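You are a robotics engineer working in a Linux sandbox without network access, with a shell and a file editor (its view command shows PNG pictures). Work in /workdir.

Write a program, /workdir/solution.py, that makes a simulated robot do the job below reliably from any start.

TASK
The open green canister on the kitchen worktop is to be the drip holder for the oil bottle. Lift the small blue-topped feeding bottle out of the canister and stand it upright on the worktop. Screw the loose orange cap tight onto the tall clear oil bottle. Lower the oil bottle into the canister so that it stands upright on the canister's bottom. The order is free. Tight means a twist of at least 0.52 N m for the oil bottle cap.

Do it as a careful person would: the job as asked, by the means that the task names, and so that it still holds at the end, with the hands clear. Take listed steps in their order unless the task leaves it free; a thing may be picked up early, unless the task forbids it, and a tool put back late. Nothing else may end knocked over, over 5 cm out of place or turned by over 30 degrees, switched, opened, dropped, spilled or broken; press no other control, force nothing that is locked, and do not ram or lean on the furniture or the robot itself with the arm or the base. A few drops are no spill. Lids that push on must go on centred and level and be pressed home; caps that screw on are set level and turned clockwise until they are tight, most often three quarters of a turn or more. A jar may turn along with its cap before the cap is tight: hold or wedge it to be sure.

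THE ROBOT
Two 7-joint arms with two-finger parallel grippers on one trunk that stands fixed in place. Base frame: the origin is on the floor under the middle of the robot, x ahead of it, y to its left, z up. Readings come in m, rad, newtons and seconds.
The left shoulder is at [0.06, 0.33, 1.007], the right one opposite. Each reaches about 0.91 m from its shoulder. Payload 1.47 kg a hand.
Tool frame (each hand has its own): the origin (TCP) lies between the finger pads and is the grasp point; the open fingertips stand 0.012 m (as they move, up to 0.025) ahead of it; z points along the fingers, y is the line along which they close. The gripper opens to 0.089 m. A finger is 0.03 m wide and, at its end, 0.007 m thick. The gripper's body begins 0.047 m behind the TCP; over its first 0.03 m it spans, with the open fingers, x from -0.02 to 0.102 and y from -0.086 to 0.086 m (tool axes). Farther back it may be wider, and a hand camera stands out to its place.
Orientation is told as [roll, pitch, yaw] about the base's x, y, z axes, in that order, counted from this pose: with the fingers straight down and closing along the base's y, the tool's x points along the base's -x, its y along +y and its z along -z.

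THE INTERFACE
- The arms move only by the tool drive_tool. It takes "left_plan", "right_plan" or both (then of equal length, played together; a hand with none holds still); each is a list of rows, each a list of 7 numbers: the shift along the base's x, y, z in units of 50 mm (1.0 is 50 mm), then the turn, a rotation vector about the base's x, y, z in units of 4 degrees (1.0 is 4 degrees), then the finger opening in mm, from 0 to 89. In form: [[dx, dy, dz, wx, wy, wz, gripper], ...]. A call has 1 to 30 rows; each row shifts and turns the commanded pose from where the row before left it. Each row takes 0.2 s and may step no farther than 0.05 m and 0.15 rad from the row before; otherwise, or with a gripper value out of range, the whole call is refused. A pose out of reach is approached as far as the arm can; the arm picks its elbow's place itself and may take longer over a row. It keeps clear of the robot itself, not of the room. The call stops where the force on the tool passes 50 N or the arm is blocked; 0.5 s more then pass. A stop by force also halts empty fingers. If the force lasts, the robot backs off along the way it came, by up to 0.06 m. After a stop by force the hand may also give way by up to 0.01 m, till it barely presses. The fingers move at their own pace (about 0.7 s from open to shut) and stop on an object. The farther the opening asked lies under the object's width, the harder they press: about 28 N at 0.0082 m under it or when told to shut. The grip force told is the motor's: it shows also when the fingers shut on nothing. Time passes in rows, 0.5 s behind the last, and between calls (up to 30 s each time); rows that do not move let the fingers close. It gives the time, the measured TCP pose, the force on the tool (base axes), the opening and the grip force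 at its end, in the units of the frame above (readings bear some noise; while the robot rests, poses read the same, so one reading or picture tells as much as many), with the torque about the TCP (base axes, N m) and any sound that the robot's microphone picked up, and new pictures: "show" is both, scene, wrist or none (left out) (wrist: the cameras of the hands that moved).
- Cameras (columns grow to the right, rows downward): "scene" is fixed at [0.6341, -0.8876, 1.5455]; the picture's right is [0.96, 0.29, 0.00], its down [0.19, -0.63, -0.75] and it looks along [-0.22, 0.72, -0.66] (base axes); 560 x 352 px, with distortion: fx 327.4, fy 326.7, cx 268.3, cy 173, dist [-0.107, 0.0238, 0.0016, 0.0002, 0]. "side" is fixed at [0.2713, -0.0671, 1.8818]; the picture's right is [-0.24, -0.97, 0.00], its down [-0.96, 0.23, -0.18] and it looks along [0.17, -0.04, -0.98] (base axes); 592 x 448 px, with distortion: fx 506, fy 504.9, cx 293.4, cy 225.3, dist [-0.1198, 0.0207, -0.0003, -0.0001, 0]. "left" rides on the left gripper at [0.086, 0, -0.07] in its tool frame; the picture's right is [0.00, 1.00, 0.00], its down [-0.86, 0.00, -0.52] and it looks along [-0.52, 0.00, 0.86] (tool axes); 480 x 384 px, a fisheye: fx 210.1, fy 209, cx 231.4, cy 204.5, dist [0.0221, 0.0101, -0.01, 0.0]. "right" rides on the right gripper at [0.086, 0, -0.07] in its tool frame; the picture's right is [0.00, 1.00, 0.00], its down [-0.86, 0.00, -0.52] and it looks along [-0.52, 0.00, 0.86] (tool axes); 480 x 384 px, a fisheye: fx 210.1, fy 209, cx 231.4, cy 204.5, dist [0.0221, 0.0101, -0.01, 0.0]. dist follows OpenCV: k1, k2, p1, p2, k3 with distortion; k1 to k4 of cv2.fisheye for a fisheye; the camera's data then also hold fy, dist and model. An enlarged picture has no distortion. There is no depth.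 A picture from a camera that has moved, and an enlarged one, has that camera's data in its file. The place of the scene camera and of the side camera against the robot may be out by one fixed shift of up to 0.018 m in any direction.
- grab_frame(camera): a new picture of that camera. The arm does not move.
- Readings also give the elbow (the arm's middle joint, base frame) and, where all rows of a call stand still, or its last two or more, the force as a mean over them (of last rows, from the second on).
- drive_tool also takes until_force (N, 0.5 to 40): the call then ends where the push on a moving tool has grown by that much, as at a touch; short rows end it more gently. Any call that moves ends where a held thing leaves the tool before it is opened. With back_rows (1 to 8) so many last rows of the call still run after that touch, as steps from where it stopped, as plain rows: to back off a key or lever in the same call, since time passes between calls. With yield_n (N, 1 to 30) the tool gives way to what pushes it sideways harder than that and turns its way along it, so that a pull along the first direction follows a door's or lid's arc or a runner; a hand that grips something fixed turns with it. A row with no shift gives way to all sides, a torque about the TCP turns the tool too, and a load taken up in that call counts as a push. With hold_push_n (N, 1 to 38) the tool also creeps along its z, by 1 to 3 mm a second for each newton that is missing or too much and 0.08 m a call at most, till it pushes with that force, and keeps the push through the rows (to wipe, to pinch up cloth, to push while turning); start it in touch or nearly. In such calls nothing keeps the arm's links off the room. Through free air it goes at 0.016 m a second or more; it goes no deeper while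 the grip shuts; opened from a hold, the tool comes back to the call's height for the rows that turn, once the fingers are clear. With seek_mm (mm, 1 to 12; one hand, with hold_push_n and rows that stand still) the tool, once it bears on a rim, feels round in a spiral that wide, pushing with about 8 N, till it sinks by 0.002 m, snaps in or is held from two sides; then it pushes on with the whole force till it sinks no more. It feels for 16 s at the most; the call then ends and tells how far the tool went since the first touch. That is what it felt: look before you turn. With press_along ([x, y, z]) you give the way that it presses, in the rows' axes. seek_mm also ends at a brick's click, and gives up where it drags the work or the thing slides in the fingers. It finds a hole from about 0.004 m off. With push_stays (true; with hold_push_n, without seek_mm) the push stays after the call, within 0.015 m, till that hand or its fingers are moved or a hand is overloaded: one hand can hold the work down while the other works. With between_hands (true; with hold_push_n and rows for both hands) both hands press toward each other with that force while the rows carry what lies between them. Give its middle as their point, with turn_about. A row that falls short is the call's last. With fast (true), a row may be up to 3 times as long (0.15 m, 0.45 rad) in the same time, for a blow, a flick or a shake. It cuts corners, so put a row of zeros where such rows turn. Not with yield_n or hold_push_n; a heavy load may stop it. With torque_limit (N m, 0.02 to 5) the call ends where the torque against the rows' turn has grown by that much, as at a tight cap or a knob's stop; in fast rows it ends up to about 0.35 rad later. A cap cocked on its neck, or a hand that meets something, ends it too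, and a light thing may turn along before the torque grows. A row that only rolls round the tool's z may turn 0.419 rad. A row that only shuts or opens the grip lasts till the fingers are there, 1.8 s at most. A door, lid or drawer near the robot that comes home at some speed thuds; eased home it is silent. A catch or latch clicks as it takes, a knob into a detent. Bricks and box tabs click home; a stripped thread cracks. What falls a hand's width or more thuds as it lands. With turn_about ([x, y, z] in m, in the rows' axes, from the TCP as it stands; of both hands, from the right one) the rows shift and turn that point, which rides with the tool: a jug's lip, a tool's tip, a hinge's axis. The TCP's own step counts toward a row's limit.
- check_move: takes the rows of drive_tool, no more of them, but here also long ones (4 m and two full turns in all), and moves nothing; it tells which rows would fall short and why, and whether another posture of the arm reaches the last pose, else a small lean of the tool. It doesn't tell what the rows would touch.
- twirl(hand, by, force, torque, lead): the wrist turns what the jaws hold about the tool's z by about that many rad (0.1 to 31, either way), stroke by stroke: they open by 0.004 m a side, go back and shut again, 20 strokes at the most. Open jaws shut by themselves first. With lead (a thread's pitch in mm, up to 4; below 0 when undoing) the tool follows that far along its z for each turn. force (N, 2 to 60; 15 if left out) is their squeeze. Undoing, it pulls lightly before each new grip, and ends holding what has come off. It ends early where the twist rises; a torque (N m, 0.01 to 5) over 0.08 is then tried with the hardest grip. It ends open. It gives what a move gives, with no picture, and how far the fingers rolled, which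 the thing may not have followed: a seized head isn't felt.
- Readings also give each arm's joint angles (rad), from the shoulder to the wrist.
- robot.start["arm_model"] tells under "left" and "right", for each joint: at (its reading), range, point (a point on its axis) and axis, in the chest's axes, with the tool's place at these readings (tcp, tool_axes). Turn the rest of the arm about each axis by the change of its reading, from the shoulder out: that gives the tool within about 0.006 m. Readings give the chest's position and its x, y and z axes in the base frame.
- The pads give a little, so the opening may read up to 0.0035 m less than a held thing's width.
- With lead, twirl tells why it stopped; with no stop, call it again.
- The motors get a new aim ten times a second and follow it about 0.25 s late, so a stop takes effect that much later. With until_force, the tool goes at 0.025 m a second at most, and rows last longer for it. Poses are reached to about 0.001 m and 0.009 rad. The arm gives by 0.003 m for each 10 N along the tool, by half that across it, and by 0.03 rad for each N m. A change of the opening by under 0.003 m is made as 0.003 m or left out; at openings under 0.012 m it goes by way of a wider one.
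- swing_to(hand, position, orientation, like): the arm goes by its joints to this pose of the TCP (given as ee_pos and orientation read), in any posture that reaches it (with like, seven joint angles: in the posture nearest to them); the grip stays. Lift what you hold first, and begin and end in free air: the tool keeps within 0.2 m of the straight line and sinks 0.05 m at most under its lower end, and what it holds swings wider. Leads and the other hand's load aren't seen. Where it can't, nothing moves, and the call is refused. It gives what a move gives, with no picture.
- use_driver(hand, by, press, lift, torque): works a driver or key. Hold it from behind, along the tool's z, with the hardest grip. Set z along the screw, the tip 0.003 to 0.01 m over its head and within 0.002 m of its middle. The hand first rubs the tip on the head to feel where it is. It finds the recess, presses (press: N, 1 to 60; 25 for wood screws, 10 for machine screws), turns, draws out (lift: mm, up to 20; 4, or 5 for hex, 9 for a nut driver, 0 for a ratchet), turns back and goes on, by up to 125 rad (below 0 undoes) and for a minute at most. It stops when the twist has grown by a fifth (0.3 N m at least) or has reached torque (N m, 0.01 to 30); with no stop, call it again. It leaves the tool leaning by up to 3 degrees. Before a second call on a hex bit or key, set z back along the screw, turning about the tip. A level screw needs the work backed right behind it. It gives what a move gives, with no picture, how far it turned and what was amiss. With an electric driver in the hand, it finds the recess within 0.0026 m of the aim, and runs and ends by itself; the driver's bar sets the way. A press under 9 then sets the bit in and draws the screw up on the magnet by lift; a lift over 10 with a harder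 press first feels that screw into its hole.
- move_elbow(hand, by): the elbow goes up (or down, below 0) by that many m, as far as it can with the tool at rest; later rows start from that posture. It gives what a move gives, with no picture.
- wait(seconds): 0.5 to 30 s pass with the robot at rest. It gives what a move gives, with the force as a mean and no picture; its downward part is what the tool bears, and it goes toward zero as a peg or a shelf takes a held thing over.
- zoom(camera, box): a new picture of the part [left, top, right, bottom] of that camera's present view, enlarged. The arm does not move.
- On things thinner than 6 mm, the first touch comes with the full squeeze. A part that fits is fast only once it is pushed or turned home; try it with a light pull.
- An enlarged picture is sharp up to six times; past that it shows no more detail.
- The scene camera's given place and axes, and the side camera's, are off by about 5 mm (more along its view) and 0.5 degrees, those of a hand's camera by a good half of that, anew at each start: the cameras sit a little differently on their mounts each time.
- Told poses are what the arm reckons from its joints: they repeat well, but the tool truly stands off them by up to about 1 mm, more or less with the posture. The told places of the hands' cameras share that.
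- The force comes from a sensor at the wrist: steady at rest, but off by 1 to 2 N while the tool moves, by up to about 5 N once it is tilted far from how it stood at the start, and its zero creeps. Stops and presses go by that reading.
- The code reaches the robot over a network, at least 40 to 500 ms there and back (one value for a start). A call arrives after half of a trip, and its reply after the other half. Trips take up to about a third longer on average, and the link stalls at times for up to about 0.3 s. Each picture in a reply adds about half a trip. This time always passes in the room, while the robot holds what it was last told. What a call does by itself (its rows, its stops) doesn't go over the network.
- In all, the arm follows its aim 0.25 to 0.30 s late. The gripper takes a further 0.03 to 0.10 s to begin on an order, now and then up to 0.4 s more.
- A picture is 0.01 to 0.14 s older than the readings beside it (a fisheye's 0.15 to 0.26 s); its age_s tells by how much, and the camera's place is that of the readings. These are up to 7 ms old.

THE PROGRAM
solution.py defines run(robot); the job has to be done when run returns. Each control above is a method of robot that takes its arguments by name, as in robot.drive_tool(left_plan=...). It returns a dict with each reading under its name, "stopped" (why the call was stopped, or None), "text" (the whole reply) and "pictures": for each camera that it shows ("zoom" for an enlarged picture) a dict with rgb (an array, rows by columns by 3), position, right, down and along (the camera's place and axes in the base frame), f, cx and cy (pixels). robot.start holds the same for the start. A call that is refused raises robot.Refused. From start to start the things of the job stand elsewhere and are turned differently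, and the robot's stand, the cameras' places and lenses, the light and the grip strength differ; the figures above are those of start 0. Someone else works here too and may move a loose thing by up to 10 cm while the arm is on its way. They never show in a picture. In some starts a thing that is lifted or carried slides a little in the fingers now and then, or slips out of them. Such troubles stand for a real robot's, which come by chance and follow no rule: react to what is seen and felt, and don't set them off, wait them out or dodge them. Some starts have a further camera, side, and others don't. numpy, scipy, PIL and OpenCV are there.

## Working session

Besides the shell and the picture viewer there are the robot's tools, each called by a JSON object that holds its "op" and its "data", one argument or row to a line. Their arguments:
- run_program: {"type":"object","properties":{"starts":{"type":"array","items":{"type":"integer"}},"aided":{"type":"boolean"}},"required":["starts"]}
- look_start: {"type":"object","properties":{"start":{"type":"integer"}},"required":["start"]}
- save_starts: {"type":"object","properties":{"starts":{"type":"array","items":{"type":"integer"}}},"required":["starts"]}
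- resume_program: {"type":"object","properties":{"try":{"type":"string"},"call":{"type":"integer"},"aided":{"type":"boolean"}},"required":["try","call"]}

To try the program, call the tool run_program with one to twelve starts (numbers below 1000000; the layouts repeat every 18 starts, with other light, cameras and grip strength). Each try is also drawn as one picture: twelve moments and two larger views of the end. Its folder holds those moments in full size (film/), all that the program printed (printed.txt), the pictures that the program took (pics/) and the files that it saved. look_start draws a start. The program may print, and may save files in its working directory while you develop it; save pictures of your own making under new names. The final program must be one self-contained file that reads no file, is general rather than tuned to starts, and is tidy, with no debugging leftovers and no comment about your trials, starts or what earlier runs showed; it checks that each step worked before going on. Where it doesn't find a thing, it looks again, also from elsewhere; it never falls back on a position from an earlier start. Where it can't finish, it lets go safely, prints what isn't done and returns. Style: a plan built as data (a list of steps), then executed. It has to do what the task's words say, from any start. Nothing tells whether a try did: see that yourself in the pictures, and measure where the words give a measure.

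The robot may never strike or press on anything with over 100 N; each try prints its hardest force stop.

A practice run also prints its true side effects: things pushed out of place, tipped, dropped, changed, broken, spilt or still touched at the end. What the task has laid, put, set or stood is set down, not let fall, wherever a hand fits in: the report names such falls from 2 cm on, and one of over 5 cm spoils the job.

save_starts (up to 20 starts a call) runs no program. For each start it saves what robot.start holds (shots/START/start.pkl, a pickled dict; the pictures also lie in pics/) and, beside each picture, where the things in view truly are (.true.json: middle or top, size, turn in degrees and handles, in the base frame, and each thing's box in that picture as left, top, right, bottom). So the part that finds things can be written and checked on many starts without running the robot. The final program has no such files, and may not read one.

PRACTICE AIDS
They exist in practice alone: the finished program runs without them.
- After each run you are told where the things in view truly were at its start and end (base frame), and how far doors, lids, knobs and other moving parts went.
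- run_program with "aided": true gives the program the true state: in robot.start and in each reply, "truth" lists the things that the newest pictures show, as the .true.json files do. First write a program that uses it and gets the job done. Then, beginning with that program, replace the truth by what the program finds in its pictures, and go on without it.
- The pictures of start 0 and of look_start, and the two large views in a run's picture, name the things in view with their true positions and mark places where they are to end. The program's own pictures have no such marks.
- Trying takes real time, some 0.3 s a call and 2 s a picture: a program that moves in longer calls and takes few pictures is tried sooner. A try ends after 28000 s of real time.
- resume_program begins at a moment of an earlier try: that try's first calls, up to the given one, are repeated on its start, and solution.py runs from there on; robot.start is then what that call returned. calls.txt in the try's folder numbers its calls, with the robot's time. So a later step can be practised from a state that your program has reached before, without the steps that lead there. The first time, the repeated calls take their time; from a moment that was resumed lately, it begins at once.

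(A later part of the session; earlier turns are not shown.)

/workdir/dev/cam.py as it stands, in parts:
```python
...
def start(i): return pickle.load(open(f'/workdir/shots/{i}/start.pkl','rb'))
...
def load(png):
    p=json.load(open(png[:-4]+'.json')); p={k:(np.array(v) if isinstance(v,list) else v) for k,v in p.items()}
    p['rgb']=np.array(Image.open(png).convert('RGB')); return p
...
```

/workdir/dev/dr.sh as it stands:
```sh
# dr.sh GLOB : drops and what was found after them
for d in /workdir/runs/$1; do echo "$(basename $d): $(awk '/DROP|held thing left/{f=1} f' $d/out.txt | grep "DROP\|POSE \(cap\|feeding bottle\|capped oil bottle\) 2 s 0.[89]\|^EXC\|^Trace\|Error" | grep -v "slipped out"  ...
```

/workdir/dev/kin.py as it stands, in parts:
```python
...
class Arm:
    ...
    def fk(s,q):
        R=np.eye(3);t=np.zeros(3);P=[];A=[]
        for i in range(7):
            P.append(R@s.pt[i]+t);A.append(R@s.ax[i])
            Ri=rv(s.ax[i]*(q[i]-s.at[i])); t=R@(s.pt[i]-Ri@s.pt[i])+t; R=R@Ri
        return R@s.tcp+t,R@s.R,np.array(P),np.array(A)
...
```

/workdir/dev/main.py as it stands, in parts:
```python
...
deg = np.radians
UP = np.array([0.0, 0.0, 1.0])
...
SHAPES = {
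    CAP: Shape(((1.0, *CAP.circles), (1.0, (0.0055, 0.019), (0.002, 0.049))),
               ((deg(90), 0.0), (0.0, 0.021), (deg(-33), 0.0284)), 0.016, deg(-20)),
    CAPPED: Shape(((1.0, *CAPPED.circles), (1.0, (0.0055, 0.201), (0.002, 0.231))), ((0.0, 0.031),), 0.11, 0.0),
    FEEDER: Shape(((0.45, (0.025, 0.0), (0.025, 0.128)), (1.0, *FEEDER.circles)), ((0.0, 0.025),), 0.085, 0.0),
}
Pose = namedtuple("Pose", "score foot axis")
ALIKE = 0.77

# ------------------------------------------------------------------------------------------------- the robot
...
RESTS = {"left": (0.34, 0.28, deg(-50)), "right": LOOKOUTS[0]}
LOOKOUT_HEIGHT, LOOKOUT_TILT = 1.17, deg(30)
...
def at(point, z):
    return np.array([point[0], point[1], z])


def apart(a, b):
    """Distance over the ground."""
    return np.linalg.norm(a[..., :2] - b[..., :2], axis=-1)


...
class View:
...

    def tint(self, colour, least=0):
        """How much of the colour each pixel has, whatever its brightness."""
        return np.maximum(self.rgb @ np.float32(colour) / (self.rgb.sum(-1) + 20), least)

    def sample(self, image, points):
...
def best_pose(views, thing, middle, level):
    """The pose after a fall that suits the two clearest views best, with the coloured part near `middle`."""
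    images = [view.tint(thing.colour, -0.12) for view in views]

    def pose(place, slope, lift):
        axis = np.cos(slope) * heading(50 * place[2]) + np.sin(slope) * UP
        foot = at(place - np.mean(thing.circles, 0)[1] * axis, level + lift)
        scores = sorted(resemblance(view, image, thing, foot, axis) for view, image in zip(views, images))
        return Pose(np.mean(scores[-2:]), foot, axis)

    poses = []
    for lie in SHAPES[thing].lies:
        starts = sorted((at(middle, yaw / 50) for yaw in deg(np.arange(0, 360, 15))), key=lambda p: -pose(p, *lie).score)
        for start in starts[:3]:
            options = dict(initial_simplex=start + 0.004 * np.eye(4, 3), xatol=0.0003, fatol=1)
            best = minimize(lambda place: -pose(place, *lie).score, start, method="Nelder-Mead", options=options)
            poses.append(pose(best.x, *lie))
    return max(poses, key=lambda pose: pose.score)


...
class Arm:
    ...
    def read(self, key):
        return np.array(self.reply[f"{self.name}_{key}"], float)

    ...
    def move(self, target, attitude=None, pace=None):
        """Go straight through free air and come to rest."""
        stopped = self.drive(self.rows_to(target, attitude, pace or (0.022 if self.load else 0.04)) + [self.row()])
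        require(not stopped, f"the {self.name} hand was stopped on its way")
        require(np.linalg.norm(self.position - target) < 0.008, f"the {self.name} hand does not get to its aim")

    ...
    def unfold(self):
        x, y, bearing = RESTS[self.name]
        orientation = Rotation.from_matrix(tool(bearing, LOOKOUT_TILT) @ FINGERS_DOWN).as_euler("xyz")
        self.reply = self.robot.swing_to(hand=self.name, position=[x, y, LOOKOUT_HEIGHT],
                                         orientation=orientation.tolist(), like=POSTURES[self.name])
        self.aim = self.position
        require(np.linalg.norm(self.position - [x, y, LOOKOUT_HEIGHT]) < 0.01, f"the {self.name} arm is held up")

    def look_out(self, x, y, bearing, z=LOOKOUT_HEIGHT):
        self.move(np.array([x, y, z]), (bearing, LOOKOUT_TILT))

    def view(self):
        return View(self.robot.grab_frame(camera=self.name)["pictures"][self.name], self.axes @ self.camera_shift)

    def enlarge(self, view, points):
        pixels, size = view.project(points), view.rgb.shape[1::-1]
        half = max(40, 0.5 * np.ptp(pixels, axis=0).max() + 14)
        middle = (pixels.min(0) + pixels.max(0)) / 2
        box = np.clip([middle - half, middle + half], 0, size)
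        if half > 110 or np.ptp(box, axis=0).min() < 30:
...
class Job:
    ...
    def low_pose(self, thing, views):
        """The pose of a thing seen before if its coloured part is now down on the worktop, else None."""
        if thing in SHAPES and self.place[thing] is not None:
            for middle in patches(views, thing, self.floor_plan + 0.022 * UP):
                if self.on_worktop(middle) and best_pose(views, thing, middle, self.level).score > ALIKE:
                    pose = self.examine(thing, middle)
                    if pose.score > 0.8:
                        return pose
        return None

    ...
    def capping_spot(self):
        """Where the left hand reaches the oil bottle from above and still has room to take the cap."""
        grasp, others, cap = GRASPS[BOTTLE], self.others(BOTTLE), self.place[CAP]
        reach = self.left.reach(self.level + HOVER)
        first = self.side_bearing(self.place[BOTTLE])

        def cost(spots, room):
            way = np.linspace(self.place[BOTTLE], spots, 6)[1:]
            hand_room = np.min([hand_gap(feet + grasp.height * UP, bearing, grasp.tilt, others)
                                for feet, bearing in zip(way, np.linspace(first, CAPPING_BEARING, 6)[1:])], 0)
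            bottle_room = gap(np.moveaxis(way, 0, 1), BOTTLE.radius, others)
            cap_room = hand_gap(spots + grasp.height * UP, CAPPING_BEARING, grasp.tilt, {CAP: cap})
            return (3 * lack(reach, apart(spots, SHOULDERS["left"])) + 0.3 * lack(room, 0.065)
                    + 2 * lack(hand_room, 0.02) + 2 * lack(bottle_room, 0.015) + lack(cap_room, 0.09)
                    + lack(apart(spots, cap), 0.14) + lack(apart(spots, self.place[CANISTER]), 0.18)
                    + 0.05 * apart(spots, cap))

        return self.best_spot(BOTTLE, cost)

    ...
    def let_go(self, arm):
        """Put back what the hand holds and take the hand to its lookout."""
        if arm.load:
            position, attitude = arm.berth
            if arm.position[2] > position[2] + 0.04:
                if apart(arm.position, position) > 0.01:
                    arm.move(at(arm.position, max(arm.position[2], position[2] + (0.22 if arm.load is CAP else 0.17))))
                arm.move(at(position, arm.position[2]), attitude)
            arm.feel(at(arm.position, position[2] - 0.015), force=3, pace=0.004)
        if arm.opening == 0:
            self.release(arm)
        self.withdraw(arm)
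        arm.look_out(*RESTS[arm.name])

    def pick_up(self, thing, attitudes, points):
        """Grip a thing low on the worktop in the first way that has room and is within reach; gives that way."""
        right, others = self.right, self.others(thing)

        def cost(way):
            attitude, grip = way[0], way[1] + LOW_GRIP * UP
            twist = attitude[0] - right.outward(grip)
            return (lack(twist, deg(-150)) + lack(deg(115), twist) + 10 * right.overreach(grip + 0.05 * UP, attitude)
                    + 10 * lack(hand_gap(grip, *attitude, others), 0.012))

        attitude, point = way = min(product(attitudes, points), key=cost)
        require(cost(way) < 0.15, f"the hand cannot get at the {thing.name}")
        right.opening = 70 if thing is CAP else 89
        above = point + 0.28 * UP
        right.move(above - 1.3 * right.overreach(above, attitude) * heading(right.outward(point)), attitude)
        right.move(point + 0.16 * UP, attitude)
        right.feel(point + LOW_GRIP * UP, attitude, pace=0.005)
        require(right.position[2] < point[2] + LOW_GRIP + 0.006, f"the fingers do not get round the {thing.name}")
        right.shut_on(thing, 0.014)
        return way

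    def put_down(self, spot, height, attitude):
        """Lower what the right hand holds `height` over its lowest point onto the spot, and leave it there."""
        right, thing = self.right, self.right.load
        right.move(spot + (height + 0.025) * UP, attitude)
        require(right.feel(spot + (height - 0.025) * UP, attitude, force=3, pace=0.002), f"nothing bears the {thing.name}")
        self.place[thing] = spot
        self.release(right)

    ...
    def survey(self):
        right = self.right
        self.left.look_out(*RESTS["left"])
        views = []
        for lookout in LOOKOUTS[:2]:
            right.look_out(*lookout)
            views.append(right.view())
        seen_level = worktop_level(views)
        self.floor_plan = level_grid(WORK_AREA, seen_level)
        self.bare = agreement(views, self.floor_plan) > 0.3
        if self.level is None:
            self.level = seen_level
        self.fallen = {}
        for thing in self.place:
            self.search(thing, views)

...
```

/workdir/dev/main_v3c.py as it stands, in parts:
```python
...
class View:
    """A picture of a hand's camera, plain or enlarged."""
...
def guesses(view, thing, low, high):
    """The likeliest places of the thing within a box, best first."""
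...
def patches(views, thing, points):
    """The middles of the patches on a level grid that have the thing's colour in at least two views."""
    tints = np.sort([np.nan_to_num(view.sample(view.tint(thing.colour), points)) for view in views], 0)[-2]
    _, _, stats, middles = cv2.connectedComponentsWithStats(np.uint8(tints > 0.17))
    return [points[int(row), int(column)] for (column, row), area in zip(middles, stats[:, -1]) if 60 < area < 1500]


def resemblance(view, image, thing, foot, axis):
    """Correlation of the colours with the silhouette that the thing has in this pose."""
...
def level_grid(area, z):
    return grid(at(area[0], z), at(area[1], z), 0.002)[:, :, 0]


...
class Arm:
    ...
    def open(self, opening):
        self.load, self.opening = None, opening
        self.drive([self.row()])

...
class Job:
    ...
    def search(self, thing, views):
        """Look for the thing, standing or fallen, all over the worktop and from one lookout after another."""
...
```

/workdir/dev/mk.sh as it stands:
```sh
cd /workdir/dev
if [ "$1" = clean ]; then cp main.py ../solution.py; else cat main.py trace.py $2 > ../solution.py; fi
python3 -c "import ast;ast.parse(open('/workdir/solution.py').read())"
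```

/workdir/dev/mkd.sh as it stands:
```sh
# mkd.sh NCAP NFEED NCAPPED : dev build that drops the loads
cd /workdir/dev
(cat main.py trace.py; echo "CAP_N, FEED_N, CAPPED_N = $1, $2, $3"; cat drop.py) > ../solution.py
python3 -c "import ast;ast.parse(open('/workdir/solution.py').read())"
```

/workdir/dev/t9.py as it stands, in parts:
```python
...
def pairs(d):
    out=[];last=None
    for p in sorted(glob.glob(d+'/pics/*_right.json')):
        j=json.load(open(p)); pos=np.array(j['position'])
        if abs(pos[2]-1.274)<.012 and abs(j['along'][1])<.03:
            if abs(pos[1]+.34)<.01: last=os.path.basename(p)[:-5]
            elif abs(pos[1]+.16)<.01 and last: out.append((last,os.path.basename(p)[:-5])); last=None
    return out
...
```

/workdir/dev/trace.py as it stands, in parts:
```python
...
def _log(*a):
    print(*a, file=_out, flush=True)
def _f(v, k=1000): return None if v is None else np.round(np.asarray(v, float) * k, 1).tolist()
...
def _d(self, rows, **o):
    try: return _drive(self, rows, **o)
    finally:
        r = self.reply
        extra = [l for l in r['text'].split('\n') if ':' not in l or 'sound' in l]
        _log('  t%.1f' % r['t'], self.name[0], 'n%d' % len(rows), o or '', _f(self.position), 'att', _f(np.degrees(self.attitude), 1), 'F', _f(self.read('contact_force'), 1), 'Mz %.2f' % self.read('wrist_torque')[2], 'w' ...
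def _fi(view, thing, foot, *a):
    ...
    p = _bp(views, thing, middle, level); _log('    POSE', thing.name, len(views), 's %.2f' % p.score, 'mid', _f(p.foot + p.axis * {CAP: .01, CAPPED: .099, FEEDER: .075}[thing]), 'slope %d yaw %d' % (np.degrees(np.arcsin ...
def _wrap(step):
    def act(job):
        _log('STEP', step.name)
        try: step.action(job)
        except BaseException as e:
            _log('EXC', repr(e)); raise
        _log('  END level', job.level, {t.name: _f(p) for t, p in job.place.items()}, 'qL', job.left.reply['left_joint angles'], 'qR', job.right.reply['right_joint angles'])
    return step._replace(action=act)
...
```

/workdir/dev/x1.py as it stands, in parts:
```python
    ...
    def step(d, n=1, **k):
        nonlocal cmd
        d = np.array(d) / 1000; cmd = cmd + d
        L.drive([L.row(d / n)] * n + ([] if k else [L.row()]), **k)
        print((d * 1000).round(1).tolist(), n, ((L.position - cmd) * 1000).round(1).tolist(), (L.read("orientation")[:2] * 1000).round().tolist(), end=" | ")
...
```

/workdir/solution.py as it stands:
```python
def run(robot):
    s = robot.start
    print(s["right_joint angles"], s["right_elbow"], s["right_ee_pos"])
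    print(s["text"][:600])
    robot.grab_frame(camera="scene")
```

```bash
cd /workdir && sh dev/mk.sh dev && cd dev && cat > t14.py <<'E'
import re,glob,sys,os,ast,numpy as np
from kin import *
st=start(0); A={'L':Arm(st,'left'),'R':Arm(st,'right')}
side=sys.argv[1]
for d in sorted(sum((glob.glob('/workdir/runs/'+p) for p in sys.argv[2:]),[])):
    out=[]
    for l in open(d+'/out.txt'):
        if l.startswith('STEP'): step=l[5:].strip()
        m=re.search(r'q%s (\[.*?\])'%side,l)
        if m:
            q=ast.literal_eval(m[1]); e=A[side].fk(q)[2][3]
            t='%d,%d,%d'%tuple(np.round(e*100))
            if not out or out[-1][1]!=t: out.append((step.split()[0][:4],t))
    print(os.path.basename(d)[9:],' '.join(a+':'+b for a,b in out))
E
python3 t14.py R '028_start6[5-8]' '028_start7[12]' '027_start57' '030*' '026*'; python3 t14.py L '028_start6[5-6]' '028_start71' '030*'
```

```text
41 unfo:-7,-16,121 find:-6,-14,120 take:24,-47,120 stan:22,-39,125 let:9,-36,130 find:-3,-9,116 take:17,-13,120 find:-2,-8,115 take:17,-12,119 find:15,-5,103 take:17,-8,113 lowe:23,-15,117 chec:13,-4,104
57 unfo:-7,-16,121 find:-6,-14,120 take:25,-44,121 stan:21,-41,125 find:-7,-10,114 take:20,-43,125 stan:21,-43,124 let:10,-36,130 find:1,-6,112 take:16,-8,114 stan:23,-23,123 take:11,-16,125 lowe:20,-20,124 chec:6,-4,108
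65 unfo:-7,-16,121 find:-6,-14,120 take:25,-47,119 stan:24,-42,123 let:11,-36,130 find:-1,-7,114 take:21,-12,115 stan:26,-27,122 take:12,-21,127 lowe:23,-22,123 chec:4,-5,110
66 unfo:-7,-16,121 find:-6,-14,121 take:24,-48,120 stan:21,-39,126 let:9,-35,130 find:-3,-9,116 take:12,-13,122 stan:13,-28,129 take:8,-23,129 lowe:12,-26,129 chec:3,-5,110
67 unfo:-7,-16,121 find:-6,-14,120 take:25,-50,116 stan:24,-42,122 let:11,-36,130 find:0,-7,113 take:16,-9,115 stan:21,-21,124 take:12,-20,127 lowe:17,-20,126 chec:3,-5,110
68 unfo:-7,-16,121 find:-6,-14,120 take:22,-35,126 stan:22,-37,126 let:8,-35,130 find:-4,-11,118 take:13,-16,124 stan:12,-31,130 take:7,-23,129 lowe:12,-26,129 chec:4,-5,110
71 unfo:-7,-16,121 find:-6,-14,120 take:23,-38,125 find:-16,-17,113 take:22,-39,125 stan:21,-39,125 let:9,-36,130 find:-3,-9,116 take:12,-12,121 stan:14,-27,129 take:8,-23,129 lowe:12,-25,129 chec:4,-5,109
72 unfo:-7,-16,121 find:-6,-14,120 take:22,-39,125 stan:22,-37,126 let:8,-35,130 find:-4,-11,118 take:12,-16,124 find:16,-5,103 take:14,-7,113 lowe:21,-13,117 chec:14,-4,104
0 unfo:-7,-16,121 take:23,-38,125 stan:22,-37,125 find:-13,-13,112 take:21,-41,125 let:9,-35,130 find:-1,-7,114 take:11,-10,118 find:17,-6,102 take:18,-8,111 lowe:21,-13,116 chec:15,-5,103
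65 unfo:-14,36,123 find:22,15,118 pick:21,20,122 set:21,15,119 scre:24,18,118 tigh:24,16,118 let:-13,43,122 lowe:-2,42,128 chec:-13,43,121
66 unfo:-14,36,123 find:19,14,120 pick:16,22,126 set:19,16,121 scre:23,18,120 tigh:21,17,121 let:-14,37,123 lowe:-13,39,123 chec:-14,37,123
71 unfo:-14,36,123 find:20,14,119 pick:16,22,126 find:-3,58,115 find:16,10,117 pick:4,10,119 set:13,9,117 scre:17,13,120 tigh:16,12,120 let:-7,54,117 lowe:-5,53,120 chec:-7,54,117
0 unfo:-14,36,123 find:19,15,121 pick:16,22,126 find:-3,58,115 find:15,10,117 pick:8,9,119 set:14,9,117 scre:18,13,119 tigh:17,12,119 let:-7,54,117 lowe:-6,52,120 chec:-8,54,117
```

```bash
cd /workdir && python3 - <<'E'
s=open('dev/main.py').read()
s=s.replace('''    def look_out(self, x, y, bearing, z=LOOKOUT_HEIGHT):
        self.move(np.array([x, y, z]), (bearing, LOOKOUT_TILT))
''','''    def look_out(self, x, y, bearing, z=LOOKOUT_HEIGHT):
        self.move(np.array([x, y, z]), (bearing, LOOKOUT_TILT))

    def rest(self):
        """Go to the resting place and back into the usual posture, from which the elbow drifts as the hand moves."""
        self.look_out(*RESTS[self.name])
        self.unfold()

    def raise_elbow(self):
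        self.reply = self.robot.move_elbow(hand=self.name, by=0.3)
''')
s=s.replace('''        self.left.look_out(*RESTS["left"])
        views = []
''','''        self.left.rest()
        right.rest()
        views = []
''')
s=s.replace('''        right.move(point + 0.16 * UP, attitude)
''','''        right.raise_elbow()
        right.move(point + 0.16 * UP, attitude)
''')
s=s.replace('''        right, thing = self.right, self.right.load
        right.move(spot + (height + 0.025) * UP, attitude)
''','''        right, thing = self.right, self.right.load
        right.raise_elbow()
        right.move(spot + (height + 0.025) * UP, attitude)
''')
s=s.replace('''        if arm.load:
            position, attitude = arm.berth
''','''        if arm.load:
            position, attitude = arm.berth
            arm.raise_elbow()
''')
open('dev/main.py','w').write(s)
t=open('dev/trace.py').read()
t=t.replace("'j7 %.2f' % self.wrist,","'j7 %.2f' % self.wrist, 'el', _f(self.read('elbow'), 100),")
t=t.replace("def _wrap(step):","""_re = Arm.raise_elbow
def _r(self):
    p, e = self.position, self.read('elbow'); _re(self); _log('    ELBOW', _f(e), '->', _f(self.read('elbow')), 'tcp moved', _f(self.position - p), self.reply['stopped'], 't', self.reply['t'])
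Arm.raise_elbow = _r
def _wrap(step):""")
open('dev/trace.py','w').write(t)
E
sed -i 's/"DROP\\|/"leant\\|DROP\\|/' dev/dr.sh; sh dev/mkd.sh 1 1 0
```

```text
(no output)
```

{"op": "run_program", "data": {
  "starts": [0]
}}

```text
start 0: the program ran to its end; ended at 541 s after 475 calls; force stops 0; side effects: none; picture: runs/032_start0/film.png
truly, at the start (base frame, m): feeding bottle middle [0.59, -0.04, 0.879], turned -90.0 degrees; terrazzo worktop top [0.51, -0.23, 0.8], turned -90.0 degrees; oil bottle middle [0.425, -0.248, 0.899], turned 177.0 degrees; canister middle [0.59, -0.04, 0.871], turned -90.0 degrees; drinking glass middle [0.74, 0.22, 1.291], turned -90.0 degrees; soup bowl middle [0.78, 0.07, 1.272], turned -90.0 degrees; oil bottle cap middle [0.42, -0.05, 0.81], turned -90.0 degrees
truly, at the end (base frame, m): feeding bottle middle [0.59, -0.04, 0.879], turned -90.0 degrees; terrazzo worktop top [0.51, -0.23, 0.8], turned -90.0 degrees; oil bottle middle [0.428, -0.198, 0.899], turned 175.0 degrees; canister middle [0.59, -0.04, 0.871], turned -90.0 degrees; drinking glass middle [0.74, 0.22, 1.291], turned -90.0 degrees; oil bottle cap middle [0.539, 0.082, 0.823], turned -79.0 degrees
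truly, parts that move: kitchen tap lever turns from 0 (shut) to 85 (open) degrees: -0 at the start, -0 to -0 on the way, -0 at the end
Setback in 'set the cap on the neck': the cap has slipped out of the fingers.
Setback in 'find the things': the cap is not to be seen on the worktop.
Setback in 'find the things': the cap is not to be seen on the worktop.
Setback in 'find the things': the cap is not to be seen on the worktop.
Setback in 'find the things': the cap is not to be seen on the worktop.
Not done: find the things; take hold of the oil bottle; stand it ready for capping; find its neck; pick up the cap; set the cap on the neck; screw the cap down; tighten the cap; let go of the oil bottle; find the things again; take hold of the feeding bottle; stand it on the worktop; take hold of the capped bottle; lower it into the canister; check the result.
```

```bash
cd /workdir; W=900 sh dev/dr.sh '032_*'; grep "POSE cap " runs/032_start0/out.txt | cut -c1-70 | sort | uniq -c | sort -k6 -r | head -8; grep ELBOW runs/032_start0/out.txt; awk '/^EXC/{f=1} f' runs/032_start0/out.txt | grep "  t[0-9]" | head -22 | sed -E 's/F \[.*j7/j7/' | cut -c1-130
```

```text
032_start0:  DROP cap [418,-51,1029]| cap 0.80 [538,76,820] s0 y-115| cap 0.80 [538,76,820] s0 y-115| cap 0.80 [538,76,820] s0 y-115|('the cap is not to be seen on the worktop')| cap 0.80 [538,76,820] s0 y-115| cap 0.80 [538,76,820] s0 y-115| cap 0.80 [538,76,820] s0 y-115|('the cap is not to be seen on the worktop')| cap 0.81 [538,76,820] s0 y-115| cap 0.81 [538,76,820] s0 y-115| cap 0.81 [538,76,820] s0 y-115|('the cap is not to be seen on the worktop')|('the cap is not to be seen on the worktop')|
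      3     POSE cap 2 s 0.81 mid [538.8, 76.8, 820.9] slope 0 yaw -115
      1     POSE cap 6 s 0.81 mid [538.8, 76.8, 820.9] slope 0 yaw -115
      1     POSE cap 5 s 0.81 mid [538.8, 76.8, 820.9] slope 0 yaw -115
      1     POSE cap 3 s 0.80 mid [539.1, 77.2, 820.9] slope 0 yaw -115
      1     POSE cap 5 s 0.80 mid [538.9, 77.0, 820.9] slope 0 yaw -115
      3     POSE cap 2 s 0.80 mid [538.9, 76.9, 820.9] slope 0 yaw -115
      1     POSE cap 6 s 0.80 mid [538.9, 76.9, 820.9] slope 0 yaw -115
      1     POSE cap 5 s 0.80 mid [538.9, 76.8, 820.9] slope 0 yaw -115
    ELBOW [219.0, -374.2, 1255.1] -> [219.0, -374.2, 1255.1] tcp moved [-0.1, 0.0, 0.0] None t 93.4
  t83.7 l n1  [418.8, -51.2, 1029.7] att [103.2, -0.3] j7 2.62 el [12.5, 26.0, 128.9]  
  t85.2 l n3  [419.1, -51.3, 1069.5] att [103.2, -0.2] j7 2.62 el [12.6, 25.9, 128.9]  
  t86.6 l n3  [419.0, -51.1, 1109.6] att [103.2, -0.3] j7 2.61 el [13.1, 25.5, 128.6]  
  t92.2 l n24  [341.0, 279.6, 1169.9] att [-50.2, 30.3] j7 -0.15 el [-3.1, 57.6, 114.7]  
  t94.6 r n4 {'until_force': 3} [428.1, -196.1, 879.4] att [85.1, 90.0] j7 -2.85 el [21.9, -37.4, 125.5] STOP stopped in row 2 (ri
  t95.9 r n1  [428.1, -196.1, 879.4] att [85.1, 90.0] j7 -2.85 el [21.9, -37.4, 125.5]  
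  t97.3 r n3  [421.6, -265.7, 878.9] att [85.1, 90.0] j7 -2.85 el [22.3, -39.9, 124.6]  
  t98.5 r n2  [422.2, -266.3, 919.2] att [85.1, 90.0] j7 -2.76 el [19.3, -38.9, 126.7]  
  t100.6 r n6  [417.2, -315.7, 1110.8] att [85.5, 90.0] j7 -2.29 el [8.7, -35.7, 130.2]  
  t104.8 r n17  [399.7, -340.4, 1169.2] att [-0.5, 29.9] j7 -0.63 el [-4.4, -12.7, 119.8]  
  t106.1 l n2  [341.0, 279.7, 1169.9] att [-50.0, 30.3] j7 -0.15 el [-3.2, 57.6, 114.7]  
  t109.5 r n2  [400.2, -340.1, 1169.2] att [0.1, 29.9] j7 -0.64 el [-4.5, -12.8, 119.9]  
  t112.0 r n2  [399.3, -340.2, 1170.2] att [0.1, 30.3] j7 -0.55 el [-7.1, -15.9, 121.3]  
  t114.5 r n6  [450.3, -160.1, 1169.9] att [-0.1, 29.8] j7 -0.16 el [-5.8, -14.1, 120.4]  
  t124.9 r n9  [511.2, 102.0, 1079.8] att [40.2, 29.9] j7 -0.48 el [3.4, -13.9, 123.4]  
  t127.5 r n4  [422.1, 58.4, 1079.9] att [40.5, 30.2] j7 -0.51 el [-5.8, -17.7, 123.3]  
  t132.0 r n12  [399.3, -340.3, 1170.1] att [-0.3, 29.9] j7 -0.51 el [-7.6, -16.8, 121.6]  
  t138.8 r n13  [511.4, 101.9, 1080.2] att [40.5, 30.0] j7 -0.43 el [4.1, -15.7, 124.9]  
  t141.4 r n4  [421.7, 58.1, 1080.8] att [40.5, 30.0] j7 -0.44 el [-5.0, -19.9, 125.1]  
  t144.8 r n7  [449.3, -161.2, 1169.3] att [-0.2, 30.0] j7 -0.09 el [-6.7, -16.6, 122.0]  
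  t151.0 r n9  [510.6, 102.5, 1079.9] att [40.6, 29.8] j7 -0.39 el [4.7, -16.8, 125.7]  
  t153.4 r n4  [421.6, 58.2, 1079.9] att [40.4, 30.3] j7 -0.41 el [-4.5, -21.0, 125.8]  
```

View /workdir/runs/032_start0/film.png

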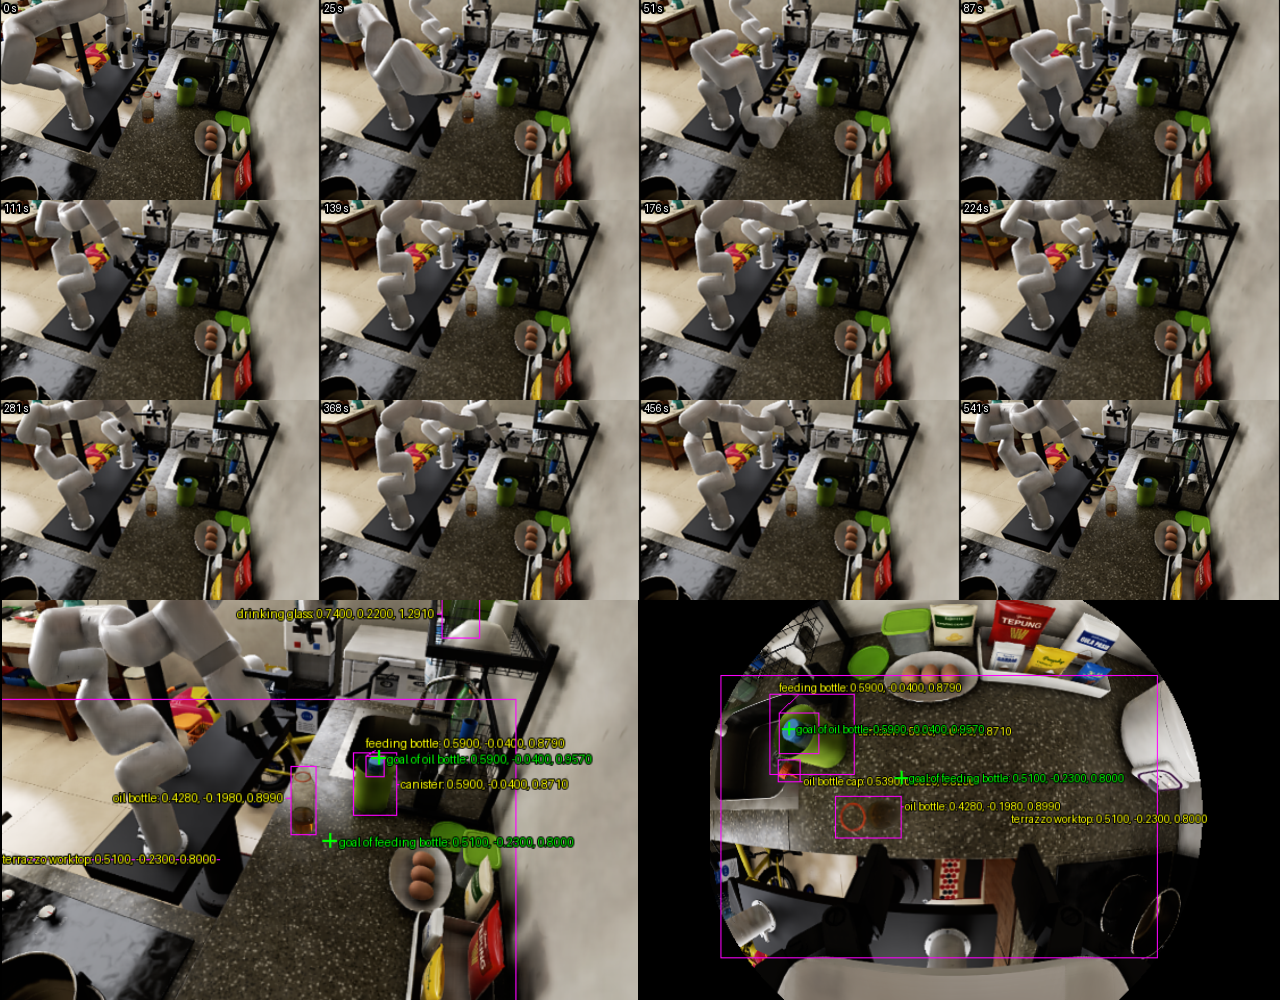

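```bash
cd /workdir && grep "POSE cap " runs/032_start0/out.txt | head -4; cat dev/mont.py | head -20; python3 - <<'E'
import json,glob,numpy as np
fs=sorted(glob.glob('/workdir/runs/032_start0/pics/*_zoom.json'))
print([f.split('/')[-1][:-5] for f in fs if json.load(open(f))['position'][2]<1.2 and json.load(open(f))['position'][1]>0.05][:4])
E
```

```text
    POSE cap 2 s 0.57 mid [313.5, -432.6, 820.9] slope 0 yaw 66
    POSE cap 2 s 0.80 mid [538.9, 76.9, 820.9] slope 0 yaw -115
    POSE cap 2 s 0.77 mid [539.4, 79.2, 822.9] slope -33 yaw -9
    POSE cap 2 s 0.57 mid [313.5, -432.6, 820.9] slope 0 yaw 66
import sys
from PIL import Image, ImageDraw
def mont(files,out,cols=3,cell=(480,480)):
    rows=(len(files)+cols-1)//cols
    M=Image.new('RGB',(cell[0]*cols,cell[1]*rows))
    for k,f in enumerate(files):
        im=Image.open(f).convert('RGB') if isinstance(f,str) else Image.fromarray(f)
        s=min(cell[0]/im.width,cell[1]/im.height); im=im.resize((int(im.width*s),int(im.height*s)),Image.LANCZOS)
        if isinstance(f,str): ImageDraw.Draw(im).text((2,2),'/'.join(f.split('/')[-3::2]),fill=(255,255,0))
        M.paste(im,((k%cols)*cell[0],(k//cols)*cell[1]))
    M.save(out)
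if __name__=='__main__':
    w,h=map(int,sys.argv[2].split('x')); mont(sys.argv[3:],'/tmp/m.png',int(sys.argv[1]),(w,h))
['109_zoom', '112_zoom', '123_zoom', '126_zoom']
```

```bash
cd /workdir && P=runs/032_start0/pics; python3 dev/mont.py 4 300x300 $P/108_right.png $P/109_zoom.png $P/111_right.png $P/112_zoom.png
```

```text
(no output)
```

View /tmp/m.png

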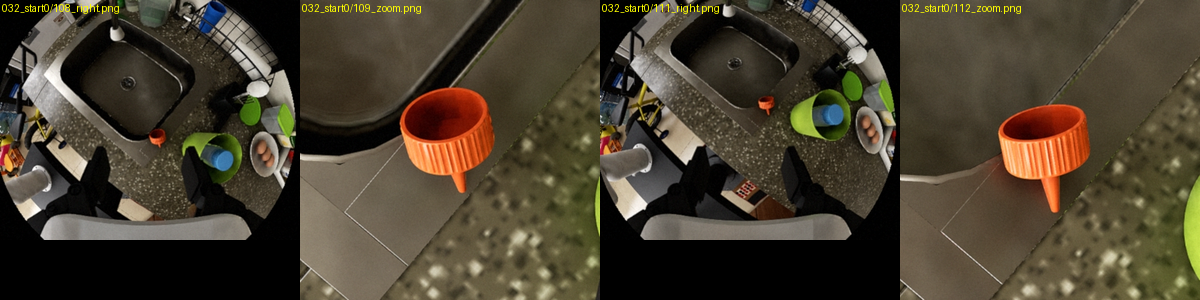

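```bash
cd /workdir && python3 - <<'E'
s=open('dev/main.py').read()
old=s[s.index("    poses = []\n    for lie in SHAPES"):s.index("    return max(poses, key=lambda pose: pose.score)")]
new='''    poses = []
    for lie, sector in product(SHAPES[thing].lies, deg(np.arange(0, 360, 15)).reshape(4, -1)):
        start = max((at(middle, yaw / 50) for yaw in sector), key=lambda place: pose(place, *lie).score)
        options = dict(initial_simplex=start + 0.006 * np.eye(4, 3), xatol=0.0003, fatol=1)
        best = minimize(lambda place: -pose(place, *lie).score, start, method="Nelder-Mead", options=options)
        poses.append(pose(best.x, *lie))
'''
s=s.replace(old,new)
open('dev/main.py','w').write(s)
E
cd dev; cat > t15.py <<'E'
import time,numpy as np,main as M,off
def show(p): return 's%.2f'%p.score, np.round(p.foot+.01*p.axis,3), int(np.degrees(np.arcsin(p.axis[2]))), int(np.degrees(np.arctan2(p.axis[1],p.axis[0])))
v=[off.view('032_start0',n) for n in ('109_zoom','112_zoom')]
for m in ([.539,.077],[.535,.072],[.545,.085],[.539,.082]):
    t=time.time(); print(*show(M.best_pose(v,M.CAP,np.array([*m,.822]),.8)),'%.1fs'%(time.time()-t))
for lv in (.797,.803,.806): print(lv,*show(M.best_pose(v,M.CAP,np.array([.539,.077,.822]),lv)))
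for k in (0,1): print(k,*show(M.best_pose([v[k]]*2,M.CAP,np.array([.539,.077,.822]),.8)))
E
python3 t15.py; grep SHIFT ../runs/032_start0/out.txt
```

```text
s0.82 [0.541 0.08  0.823] -33 -122 0.4s
s0.80 [0.54  0.081 0.823] -33 -119 0.5s
s0.82 [0.541 0.08  0.823] -33 -122 0.4s
s0.82 [0.541 0.08  0.823] -33 -122 0.4s
0.797 s0.82 [0.541 0.079 0.82 ] -33 -122
0.803 s0.82 [0.54  0.08  0.826] -33 -123
0.806 s0.81 [0.54  0.08  0.829] -33 -122
0 s0.86 [0.54  0.08  0.823] -33 -122
1 s0.78 [0.541 0.08  0.823] -33 -122
    SHIFT left [1.5, -2.4, -3.2]
```

```bash
cd /workdir/dev && cat > t16.py <<'E'
import sys,glob,os,numpy as np,cv2,main as M,off,t9
from multiprocessing import Pool
CL=(9,.4,.3,.22)
def one(run):
    out=[]
    ps=t9.pairs('/workdir/runs/'+run)
    for k,things in ((0,[M.CAP]),(len(ps)-1,[M.FEEDER,M.CAPPED])):
        for name in ps[k]:
            v=off.view(run,name)
            for thing in things:
                mid=M.at(M.WORK_AREA.mean(0),.8); sp=M.at(np.ptp(M.WORK_AREA,axis=0)/2,0)
                for n,g in enumerate(M.guesses(v,thing,mid-sp,mid+sp)):
                    f,q=M.fit(v,thing,g,np.pi)
                    s=f+np.mean(thing.circles,0)[1]*M.UP-v.eye; f=f+s*(.8-f[2])/s[2]
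                    if q>.6: out.append((thing.name,n==0 and q>.75,[M.resemblance(v,np.minimum(v.tint(thing.colour,-.12),c),thing,f,M.UP) for c in CL]))
    return out
if __name__=='__main__':
    runs=[os.path.basename(d) for d in sorted(glob.glob('/workdir/runs/028*'))]
    R=sum(Pool(4).map(one,runs),[])
    for name in ('cap','feeding bottle','capped oil bottle'):
        t=np.array([r[2] for r in R if r[0]==name and r[1]]); f=np.array([r[2] for r in R if r[0]==name and not r[1]])
        print(name,'true min',np.round(np.sort(t,0)[:2],2).tolist(),'med',np.round(np.median(t,0),2),'false max',np.round(np.sort(f,0)[-2:],2).tolist())
    tint=M.View.tint
    v=[off.view('032_start0',n) for n in ('109_zoom','112_zoom')]
    for c in CL:
        M.View.tint=lambda s,col,least=0:np.minimum(tint(s,col,least),c)
        print(c,'near cap %.2f'%M.best_pose(v,M.CAP,np.array([.539,.077,.822]),.8).score,end=' | ')
        for run,k in (('032_start0',1),('025_start41',2),('028_start65',0),('028_start66',0)):
            vs=[off.view(run,n) for n in t9.pairs('/workdir/runs/'+run)[k]]; plan=M.level_grid(M.WORK_AREA,.8)
            for th in (M.CAP,M.FEEDER):
                for m in M.patches(vs,th,plan+.022*M.UP): print('%s(%.2f,%.2f)%.2f'%(th.name[0],*m[:2],M.best_pose(vs,th,m,.8).score),end=' ')
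        print()
E
python3 t16.py
```

```text
cap true min [[0.83, 0.83, 0.83, 0.79], [0.85, 0.9, 0.88, 0.81]] med [0.89 0.91 0.9  0.85] false max [[0.52, 0.59, 0.64, 0.67], [0.58, 0.59, 0.64, 0.67]]
feeding bottle true min [[0.87, 0.87, 0.87, 0.87], [0.88, 0.88, 0.88, 0.87]] med [0.9 0.9 0.9 0.9] false max [[0.61, 0.61, 0.62, 0.62], [0.63, 0.63, 0.63, 0.62]]
capped oil bottle true min [[0.75, 0.73, 0.66, 0.59], [0.77, 0.75, 0.69, 0.64]] med [0.83 0.85 0.83 0.78] false max [[0.64, 0.64, 0.65, 0.64], [0.66, 0.66, 0.67, 0.65]]
9 near cap 0.82 | c(0.30,-0.44)0.57 c(0.54,0.07)0.81 c(0.76,-0.26)0.69 f(0.63,0.03)0.40 c(0.33,-0.43)0.45 c(0.34,-0.41)0.50 c(0.37,-0.37)0.28 c(0.37,-0.19)0.33 c(0.80,-0.26)0.72 c(0.80,-0.31)0.56 f(0.72,-0.45)0.92 c(0.37,-0.43)0.37 c(0.37,-0.31)0.29 c(0.40,-0.20)0.35 c(0.41,-0.36)0.43 c(0.52,-0.05)0.89 c(0.84,-0.34)0.67 c(0.85,-0.30)0.56 c(0.85,-0.26)0.71 f(0.76,0.03)0.40 c(0.30,-0.33)0.44 c(0.42,-0.06)0.89 f(0.63,0.03)0.41 
0.4 near cap 0.88 | c(0.30,-0.44)0.57 c(0.54,0.07)0.83 c(0.76,-0.26)0.69 f(0.63,0.03)0.40 c(0.33,-0.43)0.49 c(0.34,-0.41)0.50 c(0.37,-0.37)0.29 c(0.37,-0.19)0.34 c(0.80,-0.26)0.72 c(0.80,-0.31)0.56 f(0.72,-0.45)0.92 c(0.37,-0.43)0.37 c(0.37,-0.31)0.32 c(0.40,-0.20)0.34 c(0.41,-0.36)0.43 c(0.52,-0.05)0.92 c(0.84,-0.34)0.67 c(0.85,-0.30)0.56 c(0.85,-0.26)0.71 f(0.76,0.03)0.40 c(0.30,-0.33)0.46 c(0.42,-0.06)0.93 f(0.63,0.03)0.41 
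0.3 near cap 0.90 | c(0.30,-0.44)0.57 c(0.54,0.07)0.83 c(0.76,-0.26)0.69 f(0.63,0.03)0.40 c(0.33,-0.43)0.52 c(0.34,-0.41)0.52 c(0.37,-0.37)0.32 c(0.37,-0.19)0.38 c(0.80,-0.26)0.72 c(0.80,-0.31)0.56 f(0.72,-0.45)0.92 c(0.37,-0.43)0.38 c(0.37,-0.31)0.37 c(0.40,-0.20)0.38 c(0.41,-0.36)0.44 c(0.52,-0.05)0.89 c(0.84,-0.34)0.68 c(0.85,-0.30)0.57 c(0.85,-0.26)0.72 f(0.76,0.03)0.39 c(0.30,-0.33)0.48 c(0.42,-0.06)0.93 f(0.63,0.03)0.41 
0.22 near cap 0.89 | c(0.30,-0.44)0.54 c(0.54,0.07)0.78 c(0.76,-0.26)0.70 f(0.63,0.03)0.40 c(0.33,-0.43)0.44 c(0.34,-0.41)0.48 c(0.37,-0.37)0.36 c(0.37,-0.19)0.42 c(0.80,-0.26)0.73 c(0.80,-0.31)0.56 f(0.72,-0.45)0.92 c(0.37,-0.43)0.41 c(0.37,-0.31)0.40 c(0.40,-0.20)0.38 c(0.41,-0.36)0.45 c(0.52,-0.05)0.85 c(0.84,-0.34)0.71 c(0.85,-0.30)0.60 c(0.85,-0.26)0.73 f(0.76,0.03)0.39 c(0.30,-0.33)0.50 c(0.42,-0.06)0.90 f(0.63,0.03)0.41 
```

```bash
cd /workdir && python3 - <<'E'
s=open('dev/main.py').read()
s=s.replace('''    def tint(self, colour, least=0):
        """How much of the colour each pixel has, whatever its brightness."""
        return np.maximum(self.rgb @ np.float32(colour) / (self.rgb.sum(-1) + 20), least)
''','''    def tint(self, colour, limits=(0, None)):
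        """How much of the colour each pixel has, whatever its brightness."""
        return np.clip(self.rgb @ np.float32(colour) / (self.rgb.sum(-1) + 20), *limits)
''')
s=s.replace("view.tint(thing.colour, -0.12)","view.tint(thing.colour, SILHOUETTE_TINTS)")
s=s.replace("ALIKE = 0.77\n","SILHOUETTE_TINTS = (-0.12, 0.4)\nALIKE = 0.77\n")
s=s.replace("if pose.score > 0.8:","if pose.score > ALIKE:")
s=s.replace('''                    + 0.05 * apart(spots, cap))
''','''                    + 0.05 * apart(spots, cap) - 0.12 * spots[:, 0])
''')
s=s.replace('''"""Where the left hand reaches the oil bottle from above and still has room to take the cap."""''','''"""Where the left hand reaches the oil bottle from above and has room to take the cap, far from the front edge."""''')
open('dev/main.py','w').write(s)
E
cat dev/t8.py
```

```text
import glob,re,ast,os,sys,numpy as np,cv2,types
from PIL import Image
import main as M, off
tiles=[]
for d in sorted(glob.glob('/workdir/runs/%s_*'%sys.argv[1])):
    run=os.path.basename(d)
    names=sorted(os.path.basename(p)[:-4] for p in glob.glob(d+'/pics/*_right.png'))[1:3]
    views=[off.view(run,n) for n in names]
    line=[l for l in open(d+'/out.txt') if 'END level' in l][1]
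    level=float(line.split()[2]); pl=ast.literal_eval(re.search(r'\{.*\}',line).group(0))
    job=M.Job(types.SimpleNamespace(start={'left_ee_pos':[0,0,0],'right_ee_pos':[0,0,0]}))
    job.level=level; job.floor_plan=M.level_grid(M.WORK_AREA,level); job.bare=M.agreement(views,job.floor_plan)>.3
    job.place={t:np.array(pl[t.name])/1000 for t in job.place}
    W=job.capping_spot(); cap=job.place[M.CAP]; b=job.place[M.BOTTLE]
    room=0.002*cv2.distanceTransform(job.bare.astype(np.uint8),cv2.DIST_L2,5)
    ij=lambda p:tuple(np.round((p[:2]-M.WORK_AREA[0])/.002).astype(int))
    print(run,'bottle',b[:2].round(3),'cap',cap[:2].round(3),'W',W[:2].round(3),'dcap %.3f'%M.apart(W,cap),'reach %.3f/%.3f'%(M.apart(W,M.SHOULDERS['left']),job.left.reach(level+M.HOVER)),'room %.3f'%room[ij(W)])
    im=np.stack([job.bare*150]*3,-1).astype(np.uint8)
    for p,r,c in ((W,.031,(255,0,0)),(cap,.021,(255,160,0)),(b,.031,(255,255,0)),(job.place[M.CANISTER],.055,(0,255,0))):
        cv2.circle(im,ij(p)[::-1],int(r/.002),c,2)
    tiles.append(im[::-1,::-1])
Image.fromarray(np.concatenate([np.concatenate(tiles[i:i+4],1) for i in range(0,len(tiles),4)],0)).save('/tmp/m.png')
```

```bash
cd /workdir/dev && python3 t8.py 028 | cut -c10-140; sh mkd.sh 1 1 0
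```

```text
65 bottle [ 0.639 -0.327] cap [ 0.52  -0.049] W [ 0.492 -0.156] dcap 0.111 reach 0.650/0.647 room 0.037
66 bottle [ 0.47  -0.422] cap [ 0.419 -0.055] W [ 0.428 -0.196] dcap 0.141 reach 0.642/0.642 room 0.082
67 bottle [ 0.643 -0.408] cap [ 0.469 -0.003] W [ 0.508 -0.14 ] dcap 0.142 reach 0.649/0.649 room 0.117
68 bottle [ 0.405 -0.133] cap [ 0.421 -0.051] W [ 0.444 -0.188] dcap 0.139 reach 0.645/0.644 room 0.091
69 bottle [ 0.63  -0.169] cap [0.523 0.004] W [ 0.508 -0.132] dcap 0.137 reach 0.644/0.645 room 0.061
70 bottle [ 0.621 -0.275] cap [ 0.519 -0.001] W [ 0.5  -0.14] dcap 0.141 reach 0.644/0.645 room 0.058
71 bottle [ 0.452 -0.202] cap [ 0.421 -0.05 ] W [ 0.444 -0.188] dcap 0.140 reach 0.645/0.645 room 0.100
72 bottle [ 0.425 -0.247] cap [ 0.421 -0.047] W [ 0.436 -0.188] dcap 0.142 reach 0.640/0.643 room 0.095
73 bottle [ 0.7   -0.143] cap [ 0.522 -0.003] W [ 0.492 -0.14 ] dcap 0.140 reach 0.638/0.642 room 0.043
74 bottle [ 0.394 -0.383] cap [0.416 0.005] W [ 0.492 -0.14 ] dcap 0.163 reach 0.638/0.643 room 0.157
75 bottle [ 0.606 -0.279] cap [ 0.468 -0.056] W [ 0.436 -0.196] dcap 0.144 reach 0.647/0.646 room 0.042
76 bottle [ 0.612 -0.339] cap [ 0.519 -0.048] W [ 0.492 -0.156] dcap 0.112 reach 0.650/0.647 room 0.038
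```

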